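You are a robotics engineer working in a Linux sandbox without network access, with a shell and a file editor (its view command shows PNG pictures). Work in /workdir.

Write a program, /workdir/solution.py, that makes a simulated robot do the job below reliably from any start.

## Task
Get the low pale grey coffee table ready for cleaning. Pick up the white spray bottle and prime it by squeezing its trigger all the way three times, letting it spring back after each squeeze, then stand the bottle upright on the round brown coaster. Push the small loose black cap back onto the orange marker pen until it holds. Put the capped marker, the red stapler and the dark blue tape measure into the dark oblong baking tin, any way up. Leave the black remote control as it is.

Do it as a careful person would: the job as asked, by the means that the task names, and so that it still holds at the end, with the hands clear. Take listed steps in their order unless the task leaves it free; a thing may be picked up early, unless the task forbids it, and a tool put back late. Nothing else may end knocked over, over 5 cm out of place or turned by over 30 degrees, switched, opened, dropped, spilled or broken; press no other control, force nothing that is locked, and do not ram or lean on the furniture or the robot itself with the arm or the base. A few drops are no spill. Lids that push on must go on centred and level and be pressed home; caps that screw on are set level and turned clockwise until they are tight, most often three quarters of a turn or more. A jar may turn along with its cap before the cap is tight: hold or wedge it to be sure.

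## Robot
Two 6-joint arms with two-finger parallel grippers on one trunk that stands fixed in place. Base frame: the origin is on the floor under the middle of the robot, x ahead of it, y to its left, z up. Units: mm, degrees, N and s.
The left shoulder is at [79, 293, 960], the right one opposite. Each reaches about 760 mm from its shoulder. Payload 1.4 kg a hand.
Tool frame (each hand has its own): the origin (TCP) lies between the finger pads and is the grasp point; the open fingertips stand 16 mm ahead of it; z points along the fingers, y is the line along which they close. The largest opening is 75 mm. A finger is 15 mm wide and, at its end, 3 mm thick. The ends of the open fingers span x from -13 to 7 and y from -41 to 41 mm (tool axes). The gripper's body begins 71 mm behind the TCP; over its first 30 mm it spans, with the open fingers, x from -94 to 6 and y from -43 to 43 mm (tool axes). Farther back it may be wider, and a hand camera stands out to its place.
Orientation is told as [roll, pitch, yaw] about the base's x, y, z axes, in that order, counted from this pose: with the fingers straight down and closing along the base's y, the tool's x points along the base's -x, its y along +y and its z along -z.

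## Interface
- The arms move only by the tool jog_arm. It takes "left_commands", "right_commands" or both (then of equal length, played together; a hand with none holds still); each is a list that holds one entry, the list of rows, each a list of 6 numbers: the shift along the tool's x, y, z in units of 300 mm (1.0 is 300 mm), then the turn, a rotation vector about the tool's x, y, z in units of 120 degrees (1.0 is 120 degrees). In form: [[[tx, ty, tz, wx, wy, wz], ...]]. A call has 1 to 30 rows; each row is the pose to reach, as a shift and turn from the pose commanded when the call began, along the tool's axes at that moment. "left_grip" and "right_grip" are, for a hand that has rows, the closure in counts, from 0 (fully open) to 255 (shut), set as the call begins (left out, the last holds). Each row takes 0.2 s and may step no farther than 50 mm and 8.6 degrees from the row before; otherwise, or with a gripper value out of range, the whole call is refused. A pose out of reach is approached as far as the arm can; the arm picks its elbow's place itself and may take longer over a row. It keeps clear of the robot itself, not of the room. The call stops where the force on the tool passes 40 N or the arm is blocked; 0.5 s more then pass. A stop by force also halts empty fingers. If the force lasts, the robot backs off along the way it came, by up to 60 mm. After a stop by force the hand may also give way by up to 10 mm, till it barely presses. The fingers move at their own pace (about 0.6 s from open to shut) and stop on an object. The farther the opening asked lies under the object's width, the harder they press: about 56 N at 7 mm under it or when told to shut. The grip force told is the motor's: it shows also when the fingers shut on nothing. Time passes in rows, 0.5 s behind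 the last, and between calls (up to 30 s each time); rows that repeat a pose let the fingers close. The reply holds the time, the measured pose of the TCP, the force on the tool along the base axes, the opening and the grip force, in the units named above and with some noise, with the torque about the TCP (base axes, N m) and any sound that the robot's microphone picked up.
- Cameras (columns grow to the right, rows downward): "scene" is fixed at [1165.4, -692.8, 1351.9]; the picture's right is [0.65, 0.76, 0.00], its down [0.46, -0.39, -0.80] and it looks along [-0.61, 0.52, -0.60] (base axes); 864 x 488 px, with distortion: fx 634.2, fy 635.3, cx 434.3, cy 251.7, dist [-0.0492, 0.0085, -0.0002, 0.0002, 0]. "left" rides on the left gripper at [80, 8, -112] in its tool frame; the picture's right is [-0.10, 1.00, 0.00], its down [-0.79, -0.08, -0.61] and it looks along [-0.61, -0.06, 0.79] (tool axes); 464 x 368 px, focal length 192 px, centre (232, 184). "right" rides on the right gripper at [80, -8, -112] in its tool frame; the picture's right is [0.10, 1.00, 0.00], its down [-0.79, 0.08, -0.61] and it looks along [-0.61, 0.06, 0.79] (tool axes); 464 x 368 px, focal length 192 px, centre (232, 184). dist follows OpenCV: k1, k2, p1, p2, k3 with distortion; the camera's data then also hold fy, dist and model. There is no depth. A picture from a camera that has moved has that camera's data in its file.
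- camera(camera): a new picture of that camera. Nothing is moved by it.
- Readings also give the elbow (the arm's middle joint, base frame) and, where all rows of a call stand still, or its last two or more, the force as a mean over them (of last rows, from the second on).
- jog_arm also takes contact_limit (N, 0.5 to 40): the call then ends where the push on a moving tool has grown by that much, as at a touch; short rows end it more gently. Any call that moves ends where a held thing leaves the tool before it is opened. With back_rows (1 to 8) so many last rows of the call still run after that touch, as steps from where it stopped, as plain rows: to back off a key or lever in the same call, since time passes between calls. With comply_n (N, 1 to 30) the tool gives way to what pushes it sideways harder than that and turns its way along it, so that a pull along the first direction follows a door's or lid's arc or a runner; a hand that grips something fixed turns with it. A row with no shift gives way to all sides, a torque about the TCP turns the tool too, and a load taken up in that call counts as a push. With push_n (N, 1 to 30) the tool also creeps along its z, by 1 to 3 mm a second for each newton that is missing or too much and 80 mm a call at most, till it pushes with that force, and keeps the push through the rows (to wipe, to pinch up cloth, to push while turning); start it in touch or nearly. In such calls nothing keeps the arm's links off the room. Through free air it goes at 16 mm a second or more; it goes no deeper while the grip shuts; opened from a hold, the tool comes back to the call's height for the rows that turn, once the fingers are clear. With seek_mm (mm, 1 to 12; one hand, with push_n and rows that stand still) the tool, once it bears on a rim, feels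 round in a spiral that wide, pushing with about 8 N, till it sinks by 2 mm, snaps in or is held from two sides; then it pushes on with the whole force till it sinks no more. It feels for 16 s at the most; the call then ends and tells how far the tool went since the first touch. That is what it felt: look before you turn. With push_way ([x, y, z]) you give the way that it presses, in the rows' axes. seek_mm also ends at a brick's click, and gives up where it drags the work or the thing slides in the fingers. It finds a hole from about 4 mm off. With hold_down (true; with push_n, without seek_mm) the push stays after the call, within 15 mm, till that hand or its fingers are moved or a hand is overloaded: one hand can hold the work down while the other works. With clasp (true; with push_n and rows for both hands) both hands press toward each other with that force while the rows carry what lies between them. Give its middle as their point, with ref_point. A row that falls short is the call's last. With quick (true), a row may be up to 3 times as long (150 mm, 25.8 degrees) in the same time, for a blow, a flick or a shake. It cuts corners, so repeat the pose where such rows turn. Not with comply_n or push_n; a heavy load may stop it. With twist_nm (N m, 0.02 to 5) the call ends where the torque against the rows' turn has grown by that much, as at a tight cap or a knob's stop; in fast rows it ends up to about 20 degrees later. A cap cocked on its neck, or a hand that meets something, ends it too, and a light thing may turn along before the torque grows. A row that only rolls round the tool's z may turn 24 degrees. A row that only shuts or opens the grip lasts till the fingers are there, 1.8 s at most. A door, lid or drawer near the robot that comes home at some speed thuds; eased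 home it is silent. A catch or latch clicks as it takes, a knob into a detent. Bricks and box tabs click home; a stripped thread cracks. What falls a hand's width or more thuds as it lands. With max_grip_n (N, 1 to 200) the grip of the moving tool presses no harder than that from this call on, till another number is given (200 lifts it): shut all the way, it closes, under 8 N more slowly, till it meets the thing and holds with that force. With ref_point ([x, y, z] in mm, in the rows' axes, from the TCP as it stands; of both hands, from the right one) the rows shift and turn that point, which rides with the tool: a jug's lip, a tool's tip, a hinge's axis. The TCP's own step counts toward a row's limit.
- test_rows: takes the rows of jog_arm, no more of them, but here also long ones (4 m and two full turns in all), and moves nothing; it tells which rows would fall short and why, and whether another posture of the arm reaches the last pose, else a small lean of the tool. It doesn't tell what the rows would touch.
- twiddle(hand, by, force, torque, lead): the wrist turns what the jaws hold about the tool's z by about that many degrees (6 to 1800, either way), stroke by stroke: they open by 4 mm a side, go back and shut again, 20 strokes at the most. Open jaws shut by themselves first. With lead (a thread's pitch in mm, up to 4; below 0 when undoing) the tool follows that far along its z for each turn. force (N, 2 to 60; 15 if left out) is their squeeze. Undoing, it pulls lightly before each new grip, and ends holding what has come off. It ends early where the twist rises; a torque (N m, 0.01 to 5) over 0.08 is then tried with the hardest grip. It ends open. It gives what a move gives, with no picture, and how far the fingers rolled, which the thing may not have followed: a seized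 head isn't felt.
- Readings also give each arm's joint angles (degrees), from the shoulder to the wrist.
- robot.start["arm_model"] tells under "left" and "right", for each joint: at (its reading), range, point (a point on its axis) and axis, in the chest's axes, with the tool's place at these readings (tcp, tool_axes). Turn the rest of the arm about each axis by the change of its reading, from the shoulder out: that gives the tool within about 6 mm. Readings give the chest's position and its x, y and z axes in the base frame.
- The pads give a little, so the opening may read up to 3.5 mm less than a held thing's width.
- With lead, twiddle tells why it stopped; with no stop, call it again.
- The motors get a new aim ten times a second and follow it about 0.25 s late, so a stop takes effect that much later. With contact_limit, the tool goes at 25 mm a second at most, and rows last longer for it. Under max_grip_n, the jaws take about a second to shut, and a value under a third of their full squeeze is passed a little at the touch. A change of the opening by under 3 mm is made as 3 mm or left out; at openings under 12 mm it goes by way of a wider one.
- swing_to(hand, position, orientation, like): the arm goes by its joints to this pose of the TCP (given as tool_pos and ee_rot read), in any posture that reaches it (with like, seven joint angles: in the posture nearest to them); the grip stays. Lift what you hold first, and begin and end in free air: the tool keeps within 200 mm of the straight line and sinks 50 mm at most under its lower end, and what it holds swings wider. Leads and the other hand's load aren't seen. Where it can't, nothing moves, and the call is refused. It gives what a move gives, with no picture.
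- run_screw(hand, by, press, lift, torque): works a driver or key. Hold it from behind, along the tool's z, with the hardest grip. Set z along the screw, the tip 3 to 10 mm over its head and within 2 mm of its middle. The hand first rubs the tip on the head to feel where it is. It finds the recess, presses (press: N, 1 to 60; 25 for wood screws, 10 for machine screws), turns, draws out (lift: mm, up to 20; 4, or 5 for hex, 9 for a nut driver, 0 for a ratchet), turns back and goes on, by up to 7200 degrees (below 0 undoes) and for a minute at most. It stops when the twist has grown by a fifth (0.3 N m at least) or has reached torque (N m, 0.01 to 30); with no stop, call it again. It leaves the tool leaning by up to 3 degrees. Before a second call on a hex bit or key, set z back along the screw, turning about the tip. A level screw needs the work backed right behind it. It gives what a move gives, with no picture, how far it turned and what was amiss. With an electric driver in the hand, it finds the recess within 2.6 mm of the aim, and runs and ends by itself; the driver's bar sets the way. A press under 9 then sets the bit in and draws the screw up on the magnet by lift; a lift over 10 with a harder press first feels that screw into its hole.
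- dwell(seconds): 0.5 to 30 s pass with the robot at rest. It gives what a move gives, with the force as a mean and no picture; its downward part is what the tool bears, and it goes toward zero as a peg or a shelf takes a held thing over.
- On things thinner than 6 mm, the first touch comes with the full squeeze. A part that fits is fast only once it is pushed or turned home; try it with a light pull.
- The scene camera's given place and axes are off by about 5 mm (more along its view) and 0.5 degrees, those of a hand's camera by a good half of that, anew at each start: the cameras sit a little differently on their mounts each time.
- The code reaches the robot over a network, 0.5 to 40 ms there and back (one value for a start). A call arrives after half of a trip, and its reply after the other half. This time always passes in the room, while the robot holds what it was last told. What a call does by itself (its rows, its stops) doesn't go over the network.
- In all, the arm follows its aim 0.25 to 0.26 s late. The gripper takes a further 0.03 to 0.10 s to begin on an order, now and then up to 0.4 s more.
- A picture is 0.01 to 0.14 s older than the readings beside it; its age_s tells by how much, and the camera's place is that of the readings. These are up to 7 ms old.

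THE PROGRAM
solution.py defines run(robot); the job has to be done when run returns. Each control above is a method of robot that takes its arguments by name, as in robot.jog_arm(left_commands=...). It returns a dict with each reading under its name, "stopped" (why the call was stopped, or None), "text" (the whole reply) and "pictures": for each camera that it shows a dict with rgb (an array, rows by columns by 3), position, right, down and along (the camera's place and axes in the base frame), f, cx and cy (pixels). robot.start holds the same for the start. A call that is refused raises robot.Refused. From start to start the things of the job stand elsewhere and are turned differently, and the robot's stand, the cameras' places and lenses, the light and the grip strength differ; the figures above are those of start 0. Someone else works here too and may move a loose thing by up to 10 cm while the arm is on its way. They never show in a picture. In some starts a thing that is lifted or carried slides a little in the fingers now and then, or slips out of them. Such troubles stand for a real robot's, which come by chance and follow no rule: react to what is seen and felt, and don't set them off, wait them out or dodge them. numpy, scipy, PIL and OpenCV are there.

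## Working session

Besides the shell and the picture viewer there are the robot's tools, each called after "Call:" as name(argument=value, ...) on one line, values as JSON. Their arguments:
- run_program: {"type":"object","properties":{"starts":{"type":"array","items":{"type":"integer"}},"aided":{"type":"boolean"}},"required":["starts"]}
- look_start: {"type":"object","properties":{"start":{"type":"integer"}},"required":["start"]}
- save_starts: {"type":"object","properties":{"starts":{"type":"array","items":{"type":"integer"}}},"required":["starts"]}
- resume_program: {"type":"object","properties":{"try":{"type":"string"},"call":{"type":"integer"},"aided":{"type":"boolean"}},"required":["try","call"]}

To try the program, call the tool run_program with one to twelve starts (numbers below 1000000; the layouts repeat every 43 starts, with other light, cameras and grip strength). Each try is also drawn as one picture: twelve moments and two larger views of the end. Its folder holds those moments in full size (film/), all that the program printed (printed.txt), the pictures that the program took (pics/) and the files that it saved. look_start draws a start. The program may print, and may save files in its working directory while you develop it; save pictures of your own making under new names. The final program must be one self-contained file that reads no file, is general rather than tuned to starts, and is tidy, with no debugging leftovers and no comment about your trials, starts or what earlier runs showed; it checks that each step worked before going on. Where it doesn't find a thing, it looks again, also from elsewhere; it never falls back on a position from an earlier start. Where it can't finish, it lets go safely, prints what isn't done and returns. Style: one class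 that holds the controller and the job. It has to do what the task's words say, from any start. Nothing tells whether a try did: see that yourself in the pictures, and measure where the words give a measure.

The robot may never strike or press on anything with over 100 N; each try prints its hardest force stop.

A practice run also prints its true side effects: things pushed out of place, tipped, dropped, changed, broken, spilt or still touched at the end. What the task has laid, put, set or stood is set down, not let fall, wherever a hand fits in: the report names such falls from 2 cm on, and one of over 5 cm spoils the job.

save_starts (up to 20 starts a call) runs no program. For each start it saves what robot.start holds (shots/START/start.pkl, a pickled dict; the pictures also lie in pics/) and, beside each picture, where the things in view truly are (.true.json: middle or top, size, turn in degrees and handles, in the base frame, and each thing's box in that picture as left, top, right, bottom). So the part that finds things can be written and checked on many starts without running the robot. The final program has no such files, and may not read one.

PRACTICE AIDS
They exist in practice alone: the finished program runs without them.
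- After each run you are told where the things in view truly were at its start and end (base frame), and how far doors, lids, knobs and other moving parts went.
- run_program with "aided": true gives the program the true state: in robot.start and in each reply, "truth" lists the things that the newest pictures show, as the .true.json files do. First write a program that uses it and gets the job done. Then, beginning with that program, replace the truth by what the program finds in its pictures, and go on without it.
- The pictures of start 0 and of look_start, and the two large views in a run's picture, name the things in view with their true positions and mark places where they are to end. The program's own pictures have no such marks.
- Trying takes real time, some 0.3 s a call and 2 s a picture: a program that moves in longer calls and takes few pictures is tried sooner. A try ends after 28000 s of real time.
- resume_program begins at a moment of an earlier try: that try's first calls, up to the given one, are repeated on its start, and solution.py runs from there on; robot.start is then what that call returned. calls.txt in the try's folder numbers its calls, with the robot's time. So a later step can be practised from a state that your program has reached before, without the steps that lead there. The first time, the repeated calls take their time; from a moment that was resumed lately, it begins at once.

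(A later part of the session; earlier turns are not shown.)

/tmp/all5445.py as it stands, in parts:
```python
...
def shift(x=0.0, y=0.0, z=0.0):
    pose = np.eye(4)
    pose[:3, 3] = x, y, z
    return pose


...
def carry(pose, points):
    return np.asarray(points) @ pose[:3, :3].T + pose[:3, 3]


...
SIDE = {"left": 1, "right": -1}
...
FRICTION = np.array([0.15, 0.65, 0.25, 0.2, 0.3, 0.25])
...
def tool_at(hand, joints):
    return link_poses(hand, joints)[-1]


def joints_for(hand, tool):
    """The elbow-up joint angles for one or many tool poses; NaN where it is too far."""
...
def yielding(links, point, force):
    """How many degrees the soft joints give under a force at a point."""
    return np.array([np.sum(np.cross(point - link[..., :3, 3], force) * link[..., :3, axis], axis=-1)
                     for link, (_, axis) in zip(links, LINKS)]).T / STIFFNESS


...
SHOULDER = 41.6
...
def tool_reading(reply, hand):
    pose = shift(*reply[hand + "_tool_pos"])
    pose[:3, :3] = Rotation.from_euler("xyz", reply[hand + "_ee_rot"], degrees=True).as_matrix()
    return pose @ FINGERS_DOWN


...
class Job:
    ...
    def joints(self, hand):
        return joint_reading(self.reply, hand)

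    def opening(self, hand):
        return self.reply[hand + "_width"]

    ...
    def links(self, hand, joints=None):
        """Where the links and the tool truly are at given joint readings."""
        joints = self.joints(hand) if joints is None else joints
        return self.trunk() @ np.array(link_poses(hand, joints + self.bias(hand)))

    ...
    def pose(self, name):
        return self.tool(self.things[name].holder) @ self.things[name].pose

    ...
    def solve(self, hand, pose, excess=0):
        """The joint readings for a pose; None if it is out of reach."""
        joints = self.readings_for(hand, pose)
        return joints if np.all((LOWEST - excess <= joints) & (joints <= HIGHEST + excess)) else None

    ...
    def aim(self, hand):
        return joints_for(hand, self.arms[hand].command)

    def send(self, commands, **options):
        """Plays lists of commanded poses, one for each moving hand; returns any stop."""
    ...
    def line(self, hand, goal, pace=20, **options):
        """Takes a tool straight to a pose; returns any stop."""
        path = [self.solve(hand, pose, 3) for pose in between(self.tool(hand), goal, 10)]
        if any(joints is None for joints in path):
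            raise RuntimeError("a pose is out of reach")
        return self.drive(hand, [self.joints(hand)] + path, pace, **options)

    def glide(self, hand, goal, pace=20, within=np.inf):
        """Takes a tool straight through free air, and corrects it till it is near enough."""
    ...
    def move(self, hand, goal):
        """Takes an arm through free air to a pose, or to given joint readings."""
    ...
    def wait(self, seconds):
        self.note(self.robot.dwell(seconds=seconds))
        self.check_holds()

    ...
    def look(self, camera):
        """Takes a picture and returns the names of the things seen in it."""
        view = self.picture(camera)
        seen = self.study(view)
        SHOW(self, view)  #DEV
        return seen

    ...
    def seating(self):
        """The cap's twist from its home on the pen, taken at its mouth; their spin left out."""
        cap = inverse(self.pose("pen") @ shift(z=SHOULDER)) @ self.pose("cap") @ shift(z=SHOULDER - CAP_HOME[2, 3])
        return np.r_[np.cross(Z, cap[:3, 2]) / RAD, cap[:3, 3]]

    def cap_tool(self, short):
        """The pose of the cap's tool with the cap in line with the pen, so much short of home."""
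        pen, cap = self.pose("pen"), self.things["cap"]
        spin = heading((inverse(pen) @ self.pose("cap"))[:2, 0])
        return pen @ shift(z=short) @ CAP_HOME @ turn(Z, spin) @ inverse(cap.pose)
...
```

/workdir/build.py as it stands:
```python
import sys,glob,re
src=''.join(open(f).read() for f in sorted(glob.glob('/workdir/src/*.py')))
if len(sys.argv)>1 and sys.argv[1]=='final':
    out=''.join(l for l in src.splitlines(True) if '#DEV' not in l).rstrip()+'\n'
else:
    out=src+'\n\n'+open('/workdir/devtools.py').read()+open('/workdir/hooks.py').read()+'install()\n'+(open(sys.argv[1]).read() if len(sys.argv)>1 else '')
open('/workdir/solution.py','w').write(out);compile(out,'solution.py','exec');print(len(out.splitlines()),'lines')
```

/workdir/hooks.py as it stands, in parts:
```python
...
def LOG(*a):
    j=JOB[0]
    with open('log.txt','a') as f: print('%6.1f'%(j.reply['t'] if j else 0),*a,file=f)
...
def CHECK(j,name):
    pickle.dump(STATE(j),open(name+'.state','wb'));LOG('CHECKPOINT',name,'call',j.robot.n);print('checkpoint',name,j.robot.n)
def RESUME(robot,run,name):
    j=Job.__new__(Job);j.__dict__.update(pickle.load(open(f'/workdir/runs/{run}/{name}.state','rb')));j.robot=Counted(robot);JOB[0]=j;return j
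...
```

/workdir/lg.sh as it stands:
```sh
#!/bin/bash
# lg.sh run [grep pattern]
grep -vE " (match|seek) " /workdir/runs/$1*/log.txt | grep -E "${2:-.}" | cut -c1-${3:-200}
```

View /workdir/v/o.jpg

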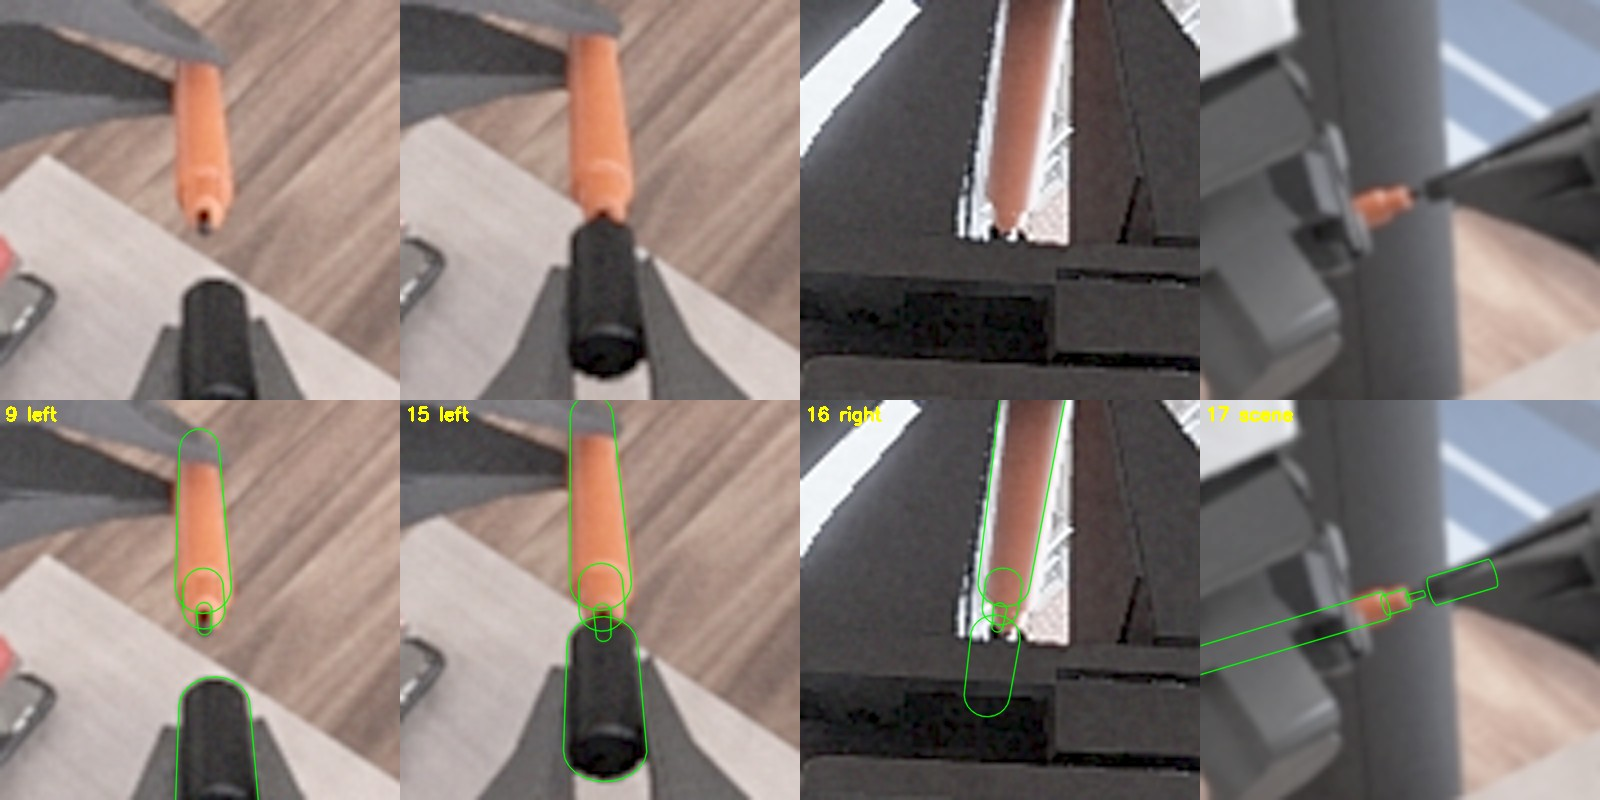

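```bash
cd /workdir && cat > x5.py <<'EOF'
def run(robot):
    j=RESUME(robot,'017_start0','near');h='left'
    j.glide(h,j.cap_tool(45),6)
    def show(tag): LOG(tag,'aim-act',j.aim(h)-joints_for(h,tool_reading(j.reply,h)),'act',joints_for(h,tool_reading(j.reply,h)),'rd',j.joints(h),tool_reading(j.reply,h)[:3,3])
    show('start')
    for _ in range(2): j.wait(1);show('wait')
    for _ in range(2): j.send({h:[j.arms[h].command]*2});show('still')
    for k,steps in((4,(.3,.3,.3,-.3,-.3,-.3,-.3,-.3,.3,.3)),(3,(.3,.3,.3,-.3,-.3,-.3,-.3,.3)),(1,(.3,.3,.3,.3,-.3,-.3,-.3,-.3,-.3,-.3,-.3,.3))):
        for s in steps:
            a=j.aim(h);a[k]+=s;j.send({h:[tool_at(h,a)]*2});show('J%d %+.1f'%(k+1,s))
    base=j.aim(h)
    for amp in (3,3,5):
        j.send({h:[tool_at(h,base+FRICTION*amp*(1-i/14)*(-1)**(i//2)) for i in range(14)]+[tool_at(h,base)]*2});show('dither')
        base=base+[.1,-.2,.1,.1,.1,0]
EOF
python build.py x5.py; cat runs/017_start0/drive.txt | python -c "
import sys,json,numpy as np
np.set_printoptions(precision=2,suppress=True,linewidth=200)
for l in sys.stdin:
    h,held,s,g,a,act,way,u,t=json.loads(l);print(t,h,held,'goal-act',np.subtract(g,act),'aim-act',np.subtract(a,act),np.array(way,int))"
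```

```text
1657 lines
40.8 right None goal-act [-0.06  0.04 -0.33  0.36  0.39 -0.15] aim-act [ 0.2   0.7  -0.6   0.12  0.26  0.17] [ 1  1 -1 -1  1  1]
42.7 right None goal-act [-0.1  -0.06  0.29 -0.11 -0.12 -0.25] aim-act [-0.2   0.65 -0.31  0.    0.14 -0.08] [-1  1 -1 -1  1  1]
44.4 right None goal-act [-0.11  0.06 -0.05  0.    0.09 -0.15] aim-act [-0.31  0.7  -0.37  0.01  0.23 -0.73] [-1  1 -1 -1  1 -1]
46.2 right None goal-act [ 0.08  0.28 -0.45  0.08  0.16  0.49] aim-act [-0.23  0.99 -0.82  0.49  0.39 -0.25] [-1  1 -1  1  1 -1]
49.5 right pen goal-act [ 0.15 -0.83  0.84 -0.41 -0.1   0.15] aim-act [-0.08 -1.14  0.52 -0.33  0.29 -0.1 ] [-1 -1  1 -1  1 -1]
54.7 right pen goal-act [-0.4  0.4 -0.4  0.  -0.7 -0.2] aim-act [-0.48 -0.74  0.12  0.07 -0.41 -0.3 ] [-1 -1  1  1  1 -1]
61.5 left None goal-act [ 0.14  0.07 -0.28  0.43 -0.15  0.18] aim-act [-0.02  0.89 -0.7   0.28  0.28  0.26] [-1  1 -1 -1  1  1]
69.2 left None goal-act [ 0.17 -0.01  0.08 -0.04 -0.2  -0.17] aim-act [ 0.14  0.88 -0.62  0.25 -0.52 -0.41] [-1  1 -1 -1 -1 -1]
71.0 left None goal-act [ 0.15 -0.09  0.15 -0.3   0.27  0.3 ] aim-act [ 0.29  0.8  -0.47  0.35 -0.25 -0.11] [-1  1 -1  1 -1 -1]
72.7 left None goal-act [-0.04 -0.19  0.14  0.02  0.08  0.02] aim-act [ 0.25  0.61 -0.33  0.36  0.42  0.42] [-1  1 -1  1  1  1]
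75.8 left cap goal-act [-0.16 -0.18 -0.26  0.14 -0.19 -0.16] aim-act [ 0.09 -0.87 -0.09  0.1   0.23  0.26] [-1 -1  1 -1  1  1]
88.2 left cap goal-act [-0.1  0.2  0.3 -0.5  0.3 -0.2] aim-act [ 0.29 -0.67  0.21  0.    0.53  0.06] [ 1 -1  1  1  1  1]
93.8 right pen goal-act [0.42 0.03 0.07 0.44 0.64 0.27] aim-act [ 0.23  0.59 -0.31  0.51 -0.37 -0.02] [ 1  1 -1  1 -1 -1]
99.9 left cap goal-act [-0.18  0.04  0.17  0.06 -0.02  0.52] aim-act [-0.18  0.66 -0.11  0.06  0.51  0.08] [-1  1 -1  1  1 -1]
102.3 left cap goal-act [-0.12 -0.14 -0.37  0.62  0.33  0.11] aim-act [-0.3  -0.78  0.01  0.28  0.84  0.19] [-1 -1  1 -1  1 -1]
103.5 left cap goal-act [ 0.05  0.07 -0.34  0.33 -0.11 -0.08] aim-act [-0.25 -0.71 -0.83  1.01  0.73  0.6 ] [-1 -1 -1  1  1  1]
```

Call:
resume_program(try="017_start0", call=104)

```text
start 0: the program crashed; ended at 152 s after 42 calls; force stops 0; side effects: marker is still touched; marker/cap is still touched; picture: runs/018_start0/film.png
truly, at the start (base frame, mm): spray bottle middle [669.0, 140.0, 587.0], turned -7.0 degrees; spray bottle trigger middle [632.0, 145.0, 677.0], turned to -0.0 degrees (shut 0.0, open 20.0); coaster middle [640.0, 18.0, 455.0], turned -101.0 degrees; marker pen middle [437.0, -119.0, 459.0], turned 107.0 degrees; loaf tin middle [430.0, 41.0, 487.0], turned 0.0 degrees; stapler middle [357.0, -350.0, 468.0], turned 6.0 degrees; tape measure middle [286.0, 206.0, 485.0], turned -143.0 degrees; stapler arm middle [358.0, -350.0, 493.0], turned to -0.0 degrees (shut 0.0, open 9.0); marker cap middle [320.0, -68.0, 467.0], turned 0.0 degrees; remote control middle [695.0, -268.0, 461.0], turned 60.0 degrees; coffee table middle [505.0, 182.0, 225.0], turned 0.0 degrees
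truly, at the end (base frame, mm): spray bottle middle [669.0, 140.0, 587.0], turned -7.0 degrees; spray bottle trigger middle [632.0, 145.0, 677.0], turned to -0.0 degrees (shut 0.0, open 20.0); coaster middle [640.0, 18.0, 455.0], turned -101.0 degrees; marker pen middle [265.0, -167.0, 650.0], turned 129.0 degrees; loaf tin middle [430.0, 41.0, 487.0], turned 0.0 degrees; stapler middle [357.0, -350.0, 468.0], turned 6.0 degrees; tape measure middle [286.0, 206.0, 485.0], turned -143.0 degrees; marker cap middle [331.0, -97.0, 697.0], turned 121.0 degrees; stapler arm middle [358.0, -350.0, 493.0], turned to -0.0 degrees (shut 0.0, open 9.0); coffee table middle [505.0, 182.0, 225.0], turned 0.0 degrees
truly, parts that move: spray bottle trigger turns from 0 (shut) to 20 (open) degrees: -0 at the start, -0 to -0 on the way, -0 at the end; stapler arm turns from 0 (shut) to 9 (open) degrees: -0 at the start, -0 to -0 on the way, -0 at the end
Traceback (most recent call last):
  File "solution.py", line 1656, in run
    j.send({h:[tool_at(h,base+FRICTION*amp*(1-i/14)*(-1)**(i//2)) for i in range(14)]+[tool_at(h,base)]*2});show('dither')
    ~~~~~~^^^^^^^^^^^^^^^^^^^^^^^^^^^^^^^^^^^^^^^^^^^^^^^^^^^^^^^^^^^^^^^^^^^^^^^^^^^^^^^^^^^^^^^^^^^^^^^^^
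  File "solution.py", line 964, in send
    self.note(self.robot.jog_arm(**rows, **options))
              ~~~~~~~~~~~~~~~~~~^^^^^^^^^^^^^^^^^^^
  File "solution.py", line 1624, in f
    s.n+=1;r=getattr(s.r,k)(**a)
             ~~~~~~~~~~~~~~^^^^^
Refused: row 3 steps farther than a row can; nothing moved
```

```bash
cd /workdir && ./lg.sh 018 . 190
```

```text
 110.9 glide left 6.4 0.9
 110.9 start aim-act [ 0.25 -0.45 -0.08  0.25  0.4   0.13] act [-35.52  86.45  63.09  33.44  67.26 -74.19] rd [-35.5  86.4  63.1  33.5  67.2 -74.1] [321.4 -95.1 697.1]
 112.5 wait aim-act [ 0.25 -0.45 -0.08  0.25  0.4   0.13] act [-35.52  86.45  63.09  33.44  67.26 -74.19] rd [-35.5  86.4  63.1  33.5  67.2 -74.1] [321.4 -95.1 697.1]
 114.0 wait aim-act [ 0.23 -0.46 -0.04  0.19  0.4   0.08] act [-35.5   86.47  63.05  33.51  67.26 -74.14] rd [-35.5  86.4  63.1  33.5  67.2 -74.1] [321.5 -95.  697.1]
 114.9 still aim-act [ 0.23 -0.46 -0.04  0.19  0.4   0.08] act [-35.5   86.47  63.05  33.51  67.26 -74.14] rd [-35.5  86.4  63.1  33.5  67.2 -74.1] [321.5 -95.  697.1]
 115.9 still aim-act [ 0.23 -0.46 -0.    0.14  0.41  0.06] act [-35.49  86.47  63.02  33.56  67.26 -74.12] rd [-35.5  86.4  63.1  33.5  67.2 -74.1] [321.6 -95.  697.2]
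 116.8 J5 +0.3 aim-act [ 0.23 -0.44 -0.02  0.14  0.71  0.06] act [-35.49  86.45  63.03  33.56  67.26 -74.12] rd [-35.5  86.4  63.1  33.5  67.2 -74.1] [321.6 -95.  697.3]
 117.8 J5 +0.3 aim-act [ 0.22 -0.27  0.43 -0.53  0.61 -0.28] act [-35.48  86.28  62.58  34.23  67.65 -73.78] rd [-35.5  86.4  62.5  34.3  67.7 -73.7] [322.9 -96.  701.1]
 118.7 J5 +0.3 aim-act [ 0.22 -0.33  0.44 -0.56  0.85 -0.26] act [-35.48  86.34  62.57  34.25  67.71 -73.8 ] rd [-35.5  86.4  62.5  34.3  67.7 -73.7] [322.7 -95.9 700.9]
 119.6 J5 -0.3 aim-act [ 0.22 -0.33  0.44 -0.56  0.55 -0.26] act [-35.48  86.34  62.57  34.25  67.71 -73.8 ] rd [-35.5  86.4  62.5  34.3  67.7 -73.7] [322.7 -95.9 700.9]
 120.6 J5 -0.3 aim-act [ 0.18 -0.36  0.48 -0.66  0.25 -0.36] act [-35.44  86.37  62.53  34.35  67.71 -73.7 ] rd [-35.4  86.4  62.6  34.3  67.7 -73.7] [322.8 -95.6 700.8]
 121.5 J5 -0.3 aim-act [ 0.16 -0.41  0.02 -0.57  0.03 -0.48] act [-35.43  86.41  62.99  34.26  67.63 -73.58] rd [-35.4  86.4  63.   34.2  67.7 -73.7] [321.  -94.1 698.9]
 122.5 J5 -0.3 aim-act [ 0.16 -0.42  0.31 -0.5  -0.32 -0.39] act [-35.42  86.42  62.7   34.2   67.69 -73.67] rd [-35.4  86.4  62.8  34.1  67.7 -73.7] [322.3 -95.  699.8]
 123.4 J5 -0.3 aim-act [ 0.16 -0.48  0.03 -0.13 -0.25 -0.11] act [-35.42  86.48  62.98  33.82  67.32 -73.95] rd [-35.4  86.4  63.1  33.7  67.3 -74. ] [321.7 -94.4 697.4]
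 124.3 J5 +0.3 aim-act [ 0.15 -0.43  0.6  -0.97 -0.04 -0.51] act [-35.41  86.43  62.41  34.66  67.4  -73.55] rd [-35.4  86.3  62.6  34.4  67.4 -73.7] [322.8 -95.1 699.8]
 125.3 J5 +0.3 aim-act [ 0.13 -0.26  0.33 -0.57  0.3  -0.32] act [-35.4   86.26  62.68  34.26  67.36 -73.74] rd [-35.4  86.3  62.5  34.4  67.4 -73.7] [323.1 -95.2 700.1]
 126.2 J4 +0.3 aim-act [ 0.15 -0.4  -0.03  0.57  0.21  0.33] act [-35.41  86.4   63.04  33.42  67.46 -74.39] rd [-35.4  86.4  63.1  33.4  67.5 -74.4] [322.6 -95.1 698.2]
 127.2 J4 +0.3 aim-act [ 0.18 -0.35 -0.07  0.24  0.24  0.12] act [-35.44  86.35  63.08  34.05  67.42 -74.18] rd [-35.4  86.4  63.1  34.1  67.5 -74.2] [321.4 -94.5 698.5]
 128.1 J4 +0.3 aim-act [ 0.14 -0.23 -0.23 -0.06  0.22  0.04] act [-35.41  86.23  63.24  34.65  67.45 -74.1 ] rd [-35.4  86.3  63.   35.   67.5 -73.9] [320.6 -93.6 699.2]
 129.0 J4 -0.3 aim-act [ 0.14 -0.4  -0.31  0.93  0.21  0.51] act [-35.4   86.4   63.32  33.36  67.45 -74.57] rd [-35.4  86.4  63.3  33.4  67.5 -74.5] [321.7 -94.4 697.4]
 130.0 J4 -0.3 aim-act [ 0.14 -0.4  -0.31  0.63  0.21  0.51] act [-35.4   86.4   63.32  33.36  67.45 -74.57] rd [-35.4  86.4  63.3  33.4  67.5 -74.5] [321.7 -94.4 697.4]
 130.9 J4 -0.3 aim-act [ 0.14 -0.46  0.04 -0.43  0.2  -0.04] act [-35.4   86.47  62.97  34.13  67.46 -74.02] rd [-35.4  86.3  63.2  33.9  67.5 -74.1] [321.5 -94.2 698.1]
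 131.9 J4 -0.3 aim-act [ 0.08 -0.32  0.22 -0.99  0.2  -0.4 ] act [-35.35  86.32  62.79  34.38  67.46 -73.66] rd [-35.4  86.3  62.8  34.3  67.5 -73.8] [322.6 -94.4 699.7]
 132.8 J4 +0.3 aim-act [ 0.1  -0.28  0.1  -0.21  0.17 -0.23] act [-35.36  86.28  62.91  33.9   67.5  -73.83] rd [-35.4  86.3  62.8  34.   67.5 -73.8] [322.9 -94.8 699.6]
 133.7 J2 +0.3 aim-act [ 0.23 -0.12 -0.92  1.26  0.23  0.66] act [-35.49  86.42  63.93  32.44  67.44 -74.72] rd [-35.5  86.4  63.9  32.6  67.4 -74.6] [320.  -94.  695.3]
 134.7 J2 +0.3 aim-act [ 0.15  0.21 -0.23  0.23  0.25  0.14] act [-35.42  86.4   63.24  33.47  67.41 -74.2 ] rd [-35.4  86.4  63.3  33.3  67.5 -74.3] [321.6 -94.4 697.5]
 135.6 J2 +0.3 aim-act [ 0.14  0.55 -0.25 -0.09  0.15  0.27] act [-35.41  86.36  63.26  33.79  67.51 -74.33] rd [-35.4  86.4  63.2  33.9  67.5 -74.2] [321.4 -94.2 698.2]
 136.6 J2 +0.3 aim-act [ 0.14  0.72  0.02 -0.4   0.22 -0.02] act [-35.4   86.49  62.99  34.1   67.44 -74.04] rd [-35.4  86.5  63.1  33.9  67.5 -74.2] [321.4 -94.1 697.8]
 137.5 J2 -0.3 aim-act [ 0.14  0.47 -0.03 -0.42  0.24  0.01] act [-35.4   86.44  63.04  34.11  67.42 -74.07] rd [-35.4  86.4  63.1  33.9  67.5 -74.2] [321.4 -94.1 698. ]
 138.4 J2 -0.3 aim-act [ 0.13  0.25 -0.18  0.08  0.23  0.05] act [-35.4   86.35  63.19  33.62  67.43 -74.11] rd [-35.4  86.4  63.1  33.7  67.5 -74.1] [321.9 -94.4 698.1]
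 139.4 J2 -0.3 aim-act [ 0.13  0.06 -0.32 -0.    0.24  0.14] act [-35.39  86.25  63.33  33.7   67.43 -74.2 ] rd [-35.4  86.4  63.1  33.9  67.5 -74.1] [321.7 -94.2 698.5]
 140.3 J2 -0.3 aim-act [ 0.15 -0.3   0.17 -0.63  0.24 -0.07] act [-35.41  86.3   62.84  34.32  67.42 -73.99] rd [-35.4  86.3  62.8  34.3  67.5 -74. ] [322.3 -94.8 699.6]
 141.3 J2 -0.3 aim-act [ 0.14 -0.61  0.29 -0.66  0.26 -0.16] act [-35.4   86.31  62.72  34.36  67.4  -73.9 ] rd [-35.4  86.3  62.8  34.2  67.5 -74. ] [322.7 -95.  699.8]
 142.2 J2 -0.3 aim-act [ 0.12 -0.97  0.57 -1.    0.2  -0.2 ] act [-35.38  86.37  62.44  34.69  67.46 -73.86] rd [-35.4  86.3  62.7  34.4  67.5 -74. ] [323.2 -95.2 700.4]
 143.1 J2 -0.3 aim-act [ 0.13 -1.11  0.26 -0.15  0.2   0.17] act [-35.39  86.21  62.75  33.84  67.46 -74.23] rd [-35.4  86.2  62.6  34.1  67.4 -74. ] [323.9 -95.8 700.5]
 144.1 J2 +0.3 aim-act [ 0.09 -0.94  0.5  -0.5   0.25 -0.23] act [-35.36  86.35  62.51  34.19  67.41 -73.83] rd [-35.3  86.3  62.7  34.1  67.4 -73.9] [323.9 -95.4 700.1]
 147.9 dither aim-act [-0.04  0.18 -0.22  0.67  0.13  0.49] act [-35.23  85.22  63.23  33.02  67.54 -74.55] rd [-35.2  85.3  63.   33.4  67.5 -74.3] [328.1 -97.3 706.6]
 151.6 dither aim-act [-0.07 -0.41  0.2  -0.66  0.2  -0.22] act [-35.1   85.62  62.91  34.45  67.57 -73.84] rd [-35.1  85.6  63.   34.4  67.6 -73.9] [326.4 -94.8 704.9]
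```

```bash
cd /workdir && cat > x5.py <<'EOF'
def run(robot):
    j=RESUME(robot,'017_start0','near');h='left'
    j.glide(h,j.cap_tool(45),6)
    def show(tag): LOG(tag,'aim-act',j.aim(h)-joints_for(h,tool_reading(j.reply,h)),'rd',j.joints(h),tool_reading(j.reply,h)[:3,3])
    def series():
        for k,s in((4,.6),(3,.6),(4,-1)):
            a=j.aim(h);a[k]+=s;j.send({h:[tool_at(h,a)]*2});show('J%d %+.1f'%(k+1,s))
            for _ in range(3): j.wait(.5);show('wait')
            P=[]
            for _ in range(6):
                r=j.robot.camera(camera=h);P.append((r.get('t'),r['pictures'][h]['position'],[t['centre'] for t in r.get('truth',[]) if t['name']=='marker cap']))
            LOG(P)
    series()
    q=j.joints(h)+[0,-15,0,0,0,0];q[4]=20;j.move(h,q);show('moved')
    series()
EOF
python build.py x5.py
```

```text
1658 lines
```

Call:
resume_program(try="017_start0", call=104, aided=true)

```text
start 0: the program ran to its end; ended at 139 s after 64 calls; force stops 0; side effects: marker is still touched; marker/cap is still touched; picture: runs/019_start0/film.png
truly, at the start (base frame, mm): spray bottle middle [669.0, 140.0, 587.0], turned -7.0 degrees; spray bottle trigger middle [632.0, 145.0, 677.0], turned to -0.0 degrees (shut 0.0, open 20.0); coaster middle [640.0, 18.0, 455.0], turned -101.0 degrees; marker pen middle [437.0, -119.0, 459.0], turned 107.0 degrees; loaf tin middle [430.0, 41.0, 487.0], turned 0.0 degrees; stapler middle [357.0, -350.0, 468.0], turned 6.0 degrees; tape measure middle [286.0, 206.0, 485.0], turned -143.0 degrees; stapler arm middle [358.0, -350.0, 493.0], turned to -0.0 degrees (shut 0.0, open 9.0); marker cap middle [320.0, -68.0, 467.0], turned 0.0 degrees; remote control middle [695.0, -268.0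, 461.0], turned 60.0 degrees; coffee table middle [505.0, 182.0, 225.0], turned 0.0 degrees
truly, at the end (base frame, mm): spray bottle middle [669.0, 140.0, 587.0], turned -7.0 degrees; spray bottle trigger middle [632.0, 145.0, 677.0], turned to -0.0 degrees (shut 0.0, open 20.0); coaster middle [640.0, 18.0, 455.0], turned -101.0 degrees; marker pen middle [265.0, -167.0, 650.0], turned 129.0 degrees; loaf tin middle [430.0, 41.0, 487.0], turned 0.0 degrees; stapler middle [357.0, -350.0, 468.0], turned 6.0 degrees; tape measure middle [286.0, 206.0, 485.0], turned -143.0 degrees; marker cap middle [428.0, -67.0, 682.0], turned 83.0 degrees; stapler arm middle [358.0, -350.0, 493.0], turned to -0.0 degrees (shut 0.0, open 9.0); coffee table middle [505.0, 182.0, 225.0], turned 0.0 degrees; remote control middle [695.0, -268.0, 461.0], turned 60.0 degrees
truly, parts that move: spray bottle trigger turns from 0 (shut) to 20 (open) degrees: -0 at the start, -0 to -0 on the way, -0 at the end; stapler arm turns from 0 (shut) to 9 (open) degrees: -0 at the start, -0 to -0 on the way, -0 at the end
```

```bash
cd /workdir && ./lg.sh 019 . 420
```

```text
 110.9 glide left 6.0 0.6
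 111.8 J5 +0.6 aim-act [ 0.22 -0.34  0.57 -1.27  0.78 -0.5 ] rd [-35.5  86.3  62.5  34.8  67.5 -73.7] [322.1 -95.3 700.7]
 112.9 wait aim-act [ 0.2  -0.23  0.31 -0.9   0.76 -0.3 ] rd [-35.5  86.3  62.5  34.8  67.5 -73.7] [322.2 -95.3 700.8]
 113.9 wait aim-act [ 0.2  -0.25  0.36 -0.95  0.76 -0.31] rd [-35.5  86.3  62.5  34.8  67.5 -73.7] [322.3 -95.3 700.8]
 114.9 wait aim-act [ 0.2  -0.25  0.36 -0.95  0.76 -0.31] rd [-35.5  86.3  62.5  34.8  67.5 -73.7] [322.3 -95.3 700.8]
 114.9 [(None, array([345.8, -22. , 813.6]), [[325.0, -98.0, 693.0]]), (None, array([345.8, -22. , 813.6]), [[325.0, -98.0, 693.0]]), (None, array([345.8, -22. , 813.6]), [[325.0, -98.0, 693.0]]), (None, array([345.8, -22. , 813.6]), [[325.0, -98.0, 693.0]]), (None, array([345.8, -22. , 813.6]), [[325.0, -98.0, 693.0]]), (None, array([345.8, -22. , 813.6]), [[325.0, -98.0, 693.0]])]
 116.1 J4 +0.6 aim-act [ 0.19 -0.41 -0.25 -0.    0.73  0.03] rd [-35.5  86.3  63.4  34.   67.5 -74.3] [320.  -93.6 697.9]
 117.1 wait aim-act [ 0.19 -0.29 -0.5   0.4   0.7   0.29] rd [-35.5  86.3  63.4  34.   67.5 -74.3] [320.1 -93.8 698.1]
 118.2 wait aim-act [ 0.19 -0.27 -0.52  0.4   0.7   0.29] rd [-35.5  86.3  63.4  34.   67.5 -74.3] [320.1 -93.8 698.2]
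 119.2 wait aim-act [ 0.19 -0.21 -0.58  0.45  0.79  0.29] rd [-35.5  86.3  63.4  34.   67.5 -74.3] [320.2 -93.8 698.2]
 119.2 [(None, array([344.2, -21.2, 811.2]), [[323.0, -97.0, 690.0]]), (None, array([344.2, -21.2, 811.2]), [[323.0, -97.0, 690.0]]), (None, array([344.2, -21.2, 811.2]), [[323.0, -97.0, 690.0]]), (None, array([344.2, -21.2, 811.2]), [[323.0, -97.0, 690.0]]), (None, array([344.2, -21.2, 811.2]), [[323.0, -97.0, 690.0]]), (None, array([344.2, -21.2, 811.2]), [[323.0, -97.0, 690.0]])]
 120.3 J5 -1.0 aim-act [ 0.18 -0.39  0.34 -0.76 -0.26 -0.34] rd [-35.4  86.3  62.9  34.8  67.5 -73.9] [321.2 -94.4 699.9]
 121.4 wait aim-act [ 0.18 -0.41  0.39 -0.81 -0.26 -0.35] rd [-35.4  86.3  62.9  34.8  67.5 -73.9] [321.3 -94.4 699.9]
 122.4 wait aim-act [ 0.18 -0.41  0.39 -0.81 -0.26 -0.35] rd [-35.4  86.3  62.9  34.8  67.5 -73.9] [321.3 -94.4 699.9]
 123.4 wait aim-act [ 0.17 -0.32  0.15 -0.44 -0.28 -0.15] rd [-35.4  86.3  62.9  34.8  67.5 -73.9] [321.4 -94.4 699.9]
 123.4 [(None, array([345.4, -21.5, 812.9]), [[325.0, -97.0, 692.0]]), (None, array([345.4, -21.5, 812.9]), [[325.0, -97.0, 692.0]]), (None, array([345.4, -21.5, 812.9]), [[325.0, -97.0, 692.0]]), (None, array([345.4, -21.5, 812.9]), [[325.0, -97.0, 692.0]]), (None, array([345.4, -21.5, 812.9]), [[325.0, -97.0, 692.0]]), (None, array([345.4, -21.5, 812.9]), [[325.0, -97.0, 692.0]])]
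 126.7 moved aim-act [ 0.05 -1.04  0.17 -0.44 -0.25 -0.  ] rd [-35.2  71.9  62.6  35.4  20.1 -73.7] [423.6 -75.2 698.5]
 127.6 J5 +0.6 aim-act [ 0.05 -0.97  0.12  0.06  0.28  0.05] rd [-35.2  71.9  62.6  34.9  20.1 -73.7] [425.  -76.4 699.2]
 128.6 wait aim-act [ 0.05 -0.97  0.12  0.06  0.28  0.05] rd [-35.2  71.9  62.6  34.9  20.1 -73.7] [425.  -76.4 699.2]
 129.7 wait aim-act [ 0.05 -0.96  0.11  0.05  0.28  0.05] rd [-35.2  71.8  62.6  34.9  20.1 -73.7] [425.  -76.4 699.3]
 130.7 wait aim-act [ 0.05 -0.96  0.11  0.05  0.28  0.05] rd [-35.2  71.8  62.6  34.9  20.1 -73.7] [425.  -76.4 699.3]
 130.7 [(None, array([361.9, -71.8, 821.6]), [[428.0, -68.0, 682.0]]), (None, array([361.9, -71.8, 821.6]), [[428.0, -68.0, 682.0]]), (None, array([361.9, -71.8, 821.6]), [[428.0, -68.0, 682.0]]), (None, array([361.9, -71.8, 821.6]), [[428.0, -68.0, 682.0]]), (None, array([361.9, -71.8, 821.6]), [[428.0, -68.0, 682.0]]), (None, array([361.9, -71.8, 821.6]), [[428.0, -68.0, 682.0]])]
 131.8 J4 +0.6 aim-act [ 0.04 -0.88 -0.03  0.54  0.12  0.04] rd [-35.2  71.8  62.7  35.1  20.3 -73.7] [424.1 -76.1 699.6]
 132.9 wait aim-act [ 0.04 -0.88 -0.03  0.54  0.12  0.04] rd [-35.2  71.8  62.7  35.1  20.3 -73.7] [424.1 -76.1 699.6]
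 133.9 wait aim-act [ 0.04 -0.88 -0.03  0.54  0.12  0.04] rd [-35.2  71.8  62.7  35.1  20.3 -73.7] [424.1 -76.1 699.6]
 134.9 wait aim-act [ 0.04 -0.86 -0.04  0.54  0.12  0.04] rd [-35.2  71.8  62.7  35.1  20.3 -73.7] [424.1 -76.1 699.7]
 134.9 [(None, array([361.6, -71.8, 822.2]), [[427.0, -68.0, 682.0]]), (None, array([361.6, -71.8, 822.2]), [[427.0, -68.0, 682.0]]), (None, array([361.6, -71.8, 822.2]), [[427.0, -68.0, 682.0]]), (None, array([361.6, -71.8, 822.2]), [[427.0, -68.0, 682.0]]), (None, array([361.6, -71.8, 822.2]), [[427.0, -68.0, 682.0]]), (None, array([361.6, -71.8, 822.2]), [[427.0, -68.0, 682.0]])]
 136.1 J5 -1.0 aim-act [ 0.01 -0.86 -0.02  0.51 -0.26 -0.06] rd [-35.2  71.7  62.7  35.1  19.7 -73.6] [425.3 -74.7 698.7]
 137.1 wait aim-act [ 0.   -0.83 -0.06  0.52 -0.26 -0.07] rd [-35.2  71.7  62.7  35.1  19.7 -73.6] [425.3 -74.6 698.8]
 138.2 wait aim-act [ 0.01 -0.81 -0.1   0.54 -0.26 -0.07] rd [-35.2  71.7  62.7  35.1  19.7 -73.6] [425.2 -74.6 698.8]
 139.2 wait aim-act [ 0.01 -0.81 -0.1   0.54 -0.26 -0.07] rd [-35.2  71.7  62.7  35.1  19.7 -73.6] [425.2 -74.6 698.8]
 139.2 [(None, array([361.8, -71.4, 820.8]), [[428.0, -67.0, 682.0]]), (None, array([361.8, -71.4, 820.8]), [[428.0, -67.0, 682.0]]), (None, array([361.8, -71.4, 820.8]), [[428.0, -67.0, 682.0]]), (None, array([361.8, -71.4, 820.8]), [[428.0, -67.0, 682.0]]), (None, array([361.8, -71.4, 820.8]), [[428.0, -67.0, 682.0]]), (None, array([361.8, -71.4, 820.8]), [[428.0, -67.0, 682.0]])]
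```

```bash
cd /workdir && cat > x6.py <<'EOF'
def run(robot):
    j=RESUME(robot,'017_start0','near');a,b='right','left'
    def show(tag):
        T={t['name']:np.array(t['centre']) for t in j.robot.camera(camera=b).get('truth',[])}
        d=(T['marker cap']-T['marker pen'])@j.pose('pen')[:3,:3]-[0,0,57.1] if 'marker cap' in T and 'marker pen' in T else T.keys()
        LOG(tag,'seat',j.seating(),'true',d,'F',j.reply[a+'_wrist_force']@j.pose('pen')[:3,:3],j.reply[b+'_wrist_force']@j.pose('pen')[:3,:3],'w',j.opening(a),j.opening(b))
    show('near')
    for s in (19,14):
        j.line(b,j.cap_tool(s),3);show('line %d'%s)
    j.look(b)
    goal=j.solve(b,j.cap_tool(0));rest={a:j.aim(a),b:goal+j.arms[b].sag}
    axis,point=j.pose('pen')[:3,2],carry(j.pose('pen'),SHOULDER*Z)
    give={h:yielding(j.links(h),point,s*axis) for h,s in((a,1),(b,-1))}
    def push(f0,f1,n=4): return j.send({h:[tool_at(h,rest[h]+f*give[h]) for f in np.linspace(f0,f1,n+1)[1:]] for h in SIDE})
    f=0;push(0,0,2);show('F0')
    for g in (2,4):
        push(f,g);f=g;show('F%d'%g)
    j.look(b)
    if j.seating()[5]>8:
        for r in (5,10):
            c=j.arms[b].command;P=j.pose('pen')[:3,:3]
            j.send({b:[shift(*P@[r*np.sin(i/28*np.pi)*np.cos(i*.8),r*np.sin(i/28*np.pi)*np.sin(i*.8),0])@c for i in range(29)]});show('wiggle %d'%r)
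            if j.seating()[5]<8: break
    for g in range(6,27,2):
        st=push(f,g);f=g;show('F%d'%g)
        if st: break
    j.look(b);j.look('scene')
    push(f,0,12);show('F0');push(0,-3);show('F-3');push(-3,0);show('F0');j.look(b)
    CHECK(j,'pushed')
EOF
python build.py x6.py
```

```text
1672 lines
```

Call:
resume_program(try="017_start0", call=104, aided=true)

```text
start 0: the program ran to its end; ended at 138 s after 61 calls; force stops 0; side effects: marker is still touched; marker/cap is still touched; picture: runs/020_start0/film.png
truly, at the start (base frame, mm): spray bottle middle [669.0, 140.0, 587.0], turned -7.0 degrees; spray bottle trigger middle [632.0, 145.0, 677.0], turned to -0.0 degrees (shut 0.0, open 20.0); coaster middle [640.0, 18.0, 455.0], turned -101.0 degrees; marker pen middle [437.0, -119.0, 459.0], turned 107.0 degrees; loaf tin middle [430.0, 41.0, 487.0], turned 0.0 degrees; stapler middle [357.0, -350.0, 468.0], turned 6.0 degrees; tape measure middle [286.0, 206.0, 485.0], turned -143.0 degrees; stapler arm middle [358.0, -350.0, 493.0], turned to -0.0 degrees (shut 0.0, open 9.0); marker cap middle [320.0, -68.0, 467.0], turned 0.0 degrees; remote control middle [695.0, -268.0, 461.0], turned 60.0 degrees; coffee table middle [505.0, 182.0, 225.0], turned 0.0 degrees
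truly, at the end (base frame, mm): spray bottle middle [669.0, 140.0, 587.0], turned -7.0 degrees; spray bottle trigger middle [632.0, 145.0, 677.0], turned to -0.0 degrees (shut 0.0, open 20.0); coaster middle [640.0, 18.0, 455.0], turned -101.0 degrees; marker pen middle [262.0, -168.0, 649.0], turned 130.0 degrees; loaf tin middle [430.0, 41.0, 487.0], turned 0.0 degrees; stapler middle [357.0, -350.0, 468.0], turned 6.0 degrees; tape measure middle [286.0, 206.0, 485.0], turned -143.0 degrees; marker cap middle [298.0, -124.0, 667.0], turned 121.0 degrees; stapler arm middle [358.0, -350.0, 493.0], turned to -0.0 degrees (shut 0.0, open 9.0); coffee table middle [505.0, 182.0, 225.0], turned 0.0 degrees
truly, parts that move: spray bottle trigger turns from 0 (shut) to 20 (open) degrees: -0 at the start, -0 to -0 on the way, -0 at the end; stapler arm turns from 0 (shut) to 9 (open) degrees: -0 at the start, -0 to -0 on the way, -0 at the end
checkpoint pushed 61
```

```bash
cd /workdir && ./lg.sh 020 . 320
```

```text
 108.6 near seat [-0.1  -0.98  0.   -0.3  -0.11 24.86] true [-2.55 -0.73 24.16] F [-0.47  0.96  0.38] [ 1.37 -1.91 -0.59] w 12.7 13.3
 110.5 line 19 seat [ 0.17 -0.23  0.    0.3   0.29 19.62] true [-1.33 -0.13 18.95] F [-0.35  1.04 -0.81] [ 0.62 -5.77  0.9 ] w 12.7 13.3
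 111.9 line 14 seat [ 0.11  0.18 -0.    0.48 -0.31 12.99] true [-0.74 -0.68 11.93] F [-0.15  1.82 -0.27] [-0.26 -5.87 -0.61] w 12.7 13.3
 111.9 PIC 1 left
 111.9 truth {'marker pen': ([265.0, -168.0, 650.0], 129.0, 70), 'marker cap': ([306.0, -117.0, 672.0], 122.0, 75)}
 113.0 F0 seat [ 0.05 -0.18  0.   -0.2   0.07  4.6 ] true [-0.5  -0.05  2.99] F [-0.49  0.93 -0.53] [ 1.66  1.17 -0.25] w 12.7 13.3
 114.5 F2 seat [-0.08 -0.13  0.   -0.43  0.42  3.24] true [-1.39 -0.83  2.82] F [-0.04 -3.39 -3.24] [1.06 0.47 1.38] w 12.7 13.3
 115.9 F4 seat [-0.23 -0.01  0.    0.21  1.04  2.03] true [-1.17  0.35  3.89] F [-1.07  0.34 -3.88] [1.7  1.77 3.53] w 12.7 13.3
 115.9 PIC 2 left
 115.9 truth {'marker pen': ([263.0, -168.0, 649.0], 130.0, 70), 'marker cap': ([299.0, -123.0, 669.0], 123.0, 75)}
 117.4 F6 seat [-0.18  0.16  0.   -0.07 -0.24  1.57] true [-1.72 -0.06  3.14] F [-0.06 -0.23 -5.63] [ 0.07 -4.04  6.74] w 12.7 13.3
 118.8 F8 seat [-0.25  0.36  0.    0.69 -0.08  0.38] true [-1.44 -0.07  3.15] F [-1.64 -1.31 -7.22] [ 0.78 -2.72  7.93] w 12.7 13.3
 120.2 F10 seat [-0.03  0.38  0.    0.64 -0.1  -0.69] true [-1.33 -1.    2.09] F [ -1.73   1.45 -11.32] [ 0.97 -3.88  9.32] w 12.7 13.3
 120.2 SOUND heard: snap
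 121.7 F12 seat [-0.79  0.37  0.    1.42  0.59 -2.93] true [-0.14 -0.55  1.19] F [  0.34  -1.01 -11.99] [ 0.13 -2.34 11.66] w 12.7 13.3
 123.1 F14 seat [-0.82  0.03  0.    1.72  0.99 -3.72] true [ 0.47 -0.42  1.93] F [ -0.08   3.16 -12.75] [ 0.27 -3.57 12.44] w 12.7 13.3
 124.5 F16 seat [-0.75  0.11  0.    1.56  1.71 -5.03] true [ 0.63 -0.56  1.93] F [  0.31   2.5  -15.05] [-0.69 -4.88 14.61] w 12.7 13.3
 125.9 F18 seat [-0.71  0.15  0.    1.93  2.42 -5.98] true [ 0.87 -0.71  1.92] F [ -1.02  -1.08 -17.88] [-0.4   0.66 16.66] w 12.7 13.3
 127.3 F20 seat [-0.39  0.26  0.    2.29  2.91 -7.07] true [ 1.09 -0.82  1.92] F [ -0.33   1.18 -18.52] [-0.39 -3.38 18.86] w 12.7 13.3
 128.7 F22 seat [-0.42  0.12  0.    2.25  3.45 -8.22] true [ 1.07 -0.82  1.92] F [ -0.03   1.38 -19.92] [-0.17 -1.88 19.71] w 12.7 13.3
 130.1 F24 seat [-0.3   0.5   0.    2.6   4.54 -9.35] true [ 0.74 -1.22  1.17] F [ -1.     3.94 -21.43] [-0.31 -1.39 21.66] w 12.7 13.3
 131.5 F26 seat [ -0.07   0.46   0.     3.58   4.95 -10.17] true [ 0.48 -1.15  2.83] F [ -0.47   4.87 -24.23] [-0.08  2.38 22.27] w 12.7 13.3
 131.5 PIC 3 left
 131.5 truth {'marker pen': ([265.0, -167.0, 651.0], 130.0, 71), 'marker cap': ([301.0, -123.0, 670.0], 121.0, 74)}
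 131.5 PIC 4 scene
 131.5 truth {'marker pen': ([266.0, -167.0, 651.0], 130.0, 71), 'marker cap': ([301.0, -123.0, 670.0], 121.0, 74)}
 135.1 F0 seat [-2.26 -0.39  0.   -2.02 -4.91  6.9 ] true [-1.03 -1.05  1.78] F [-1.32 -1.71 -0.92] [ 3.89  6.33 -0.21] w 12.7 13.0
 136.5 F-3 seat [-2.55 -0.45  0.   -2.24 -6.71 10.51] true [-1.59  0.1   2.82] F [-1.79  1.34  2.41] [ 2.35  1.96 -1.2 ] w 12.7 13.0
 137.9 F0 seat [-2.4  -0.47  0.   -1.06 -5.55  6.94] true [-0.65 -0.48  2.53] F [-1.06  1.95 -0.23] [3.04 4.3  0.57] w 12.7 13.0
 137.9 PIC 5 left
 137.9 truth {'marker pen': ([262.0, -168.0, 649.0], 130.0, 71), 'marker cap': ([298.0, -124.0, 667.0], 121.0, 74)}
 137.9 CHECKPOINT pushed call 61
```

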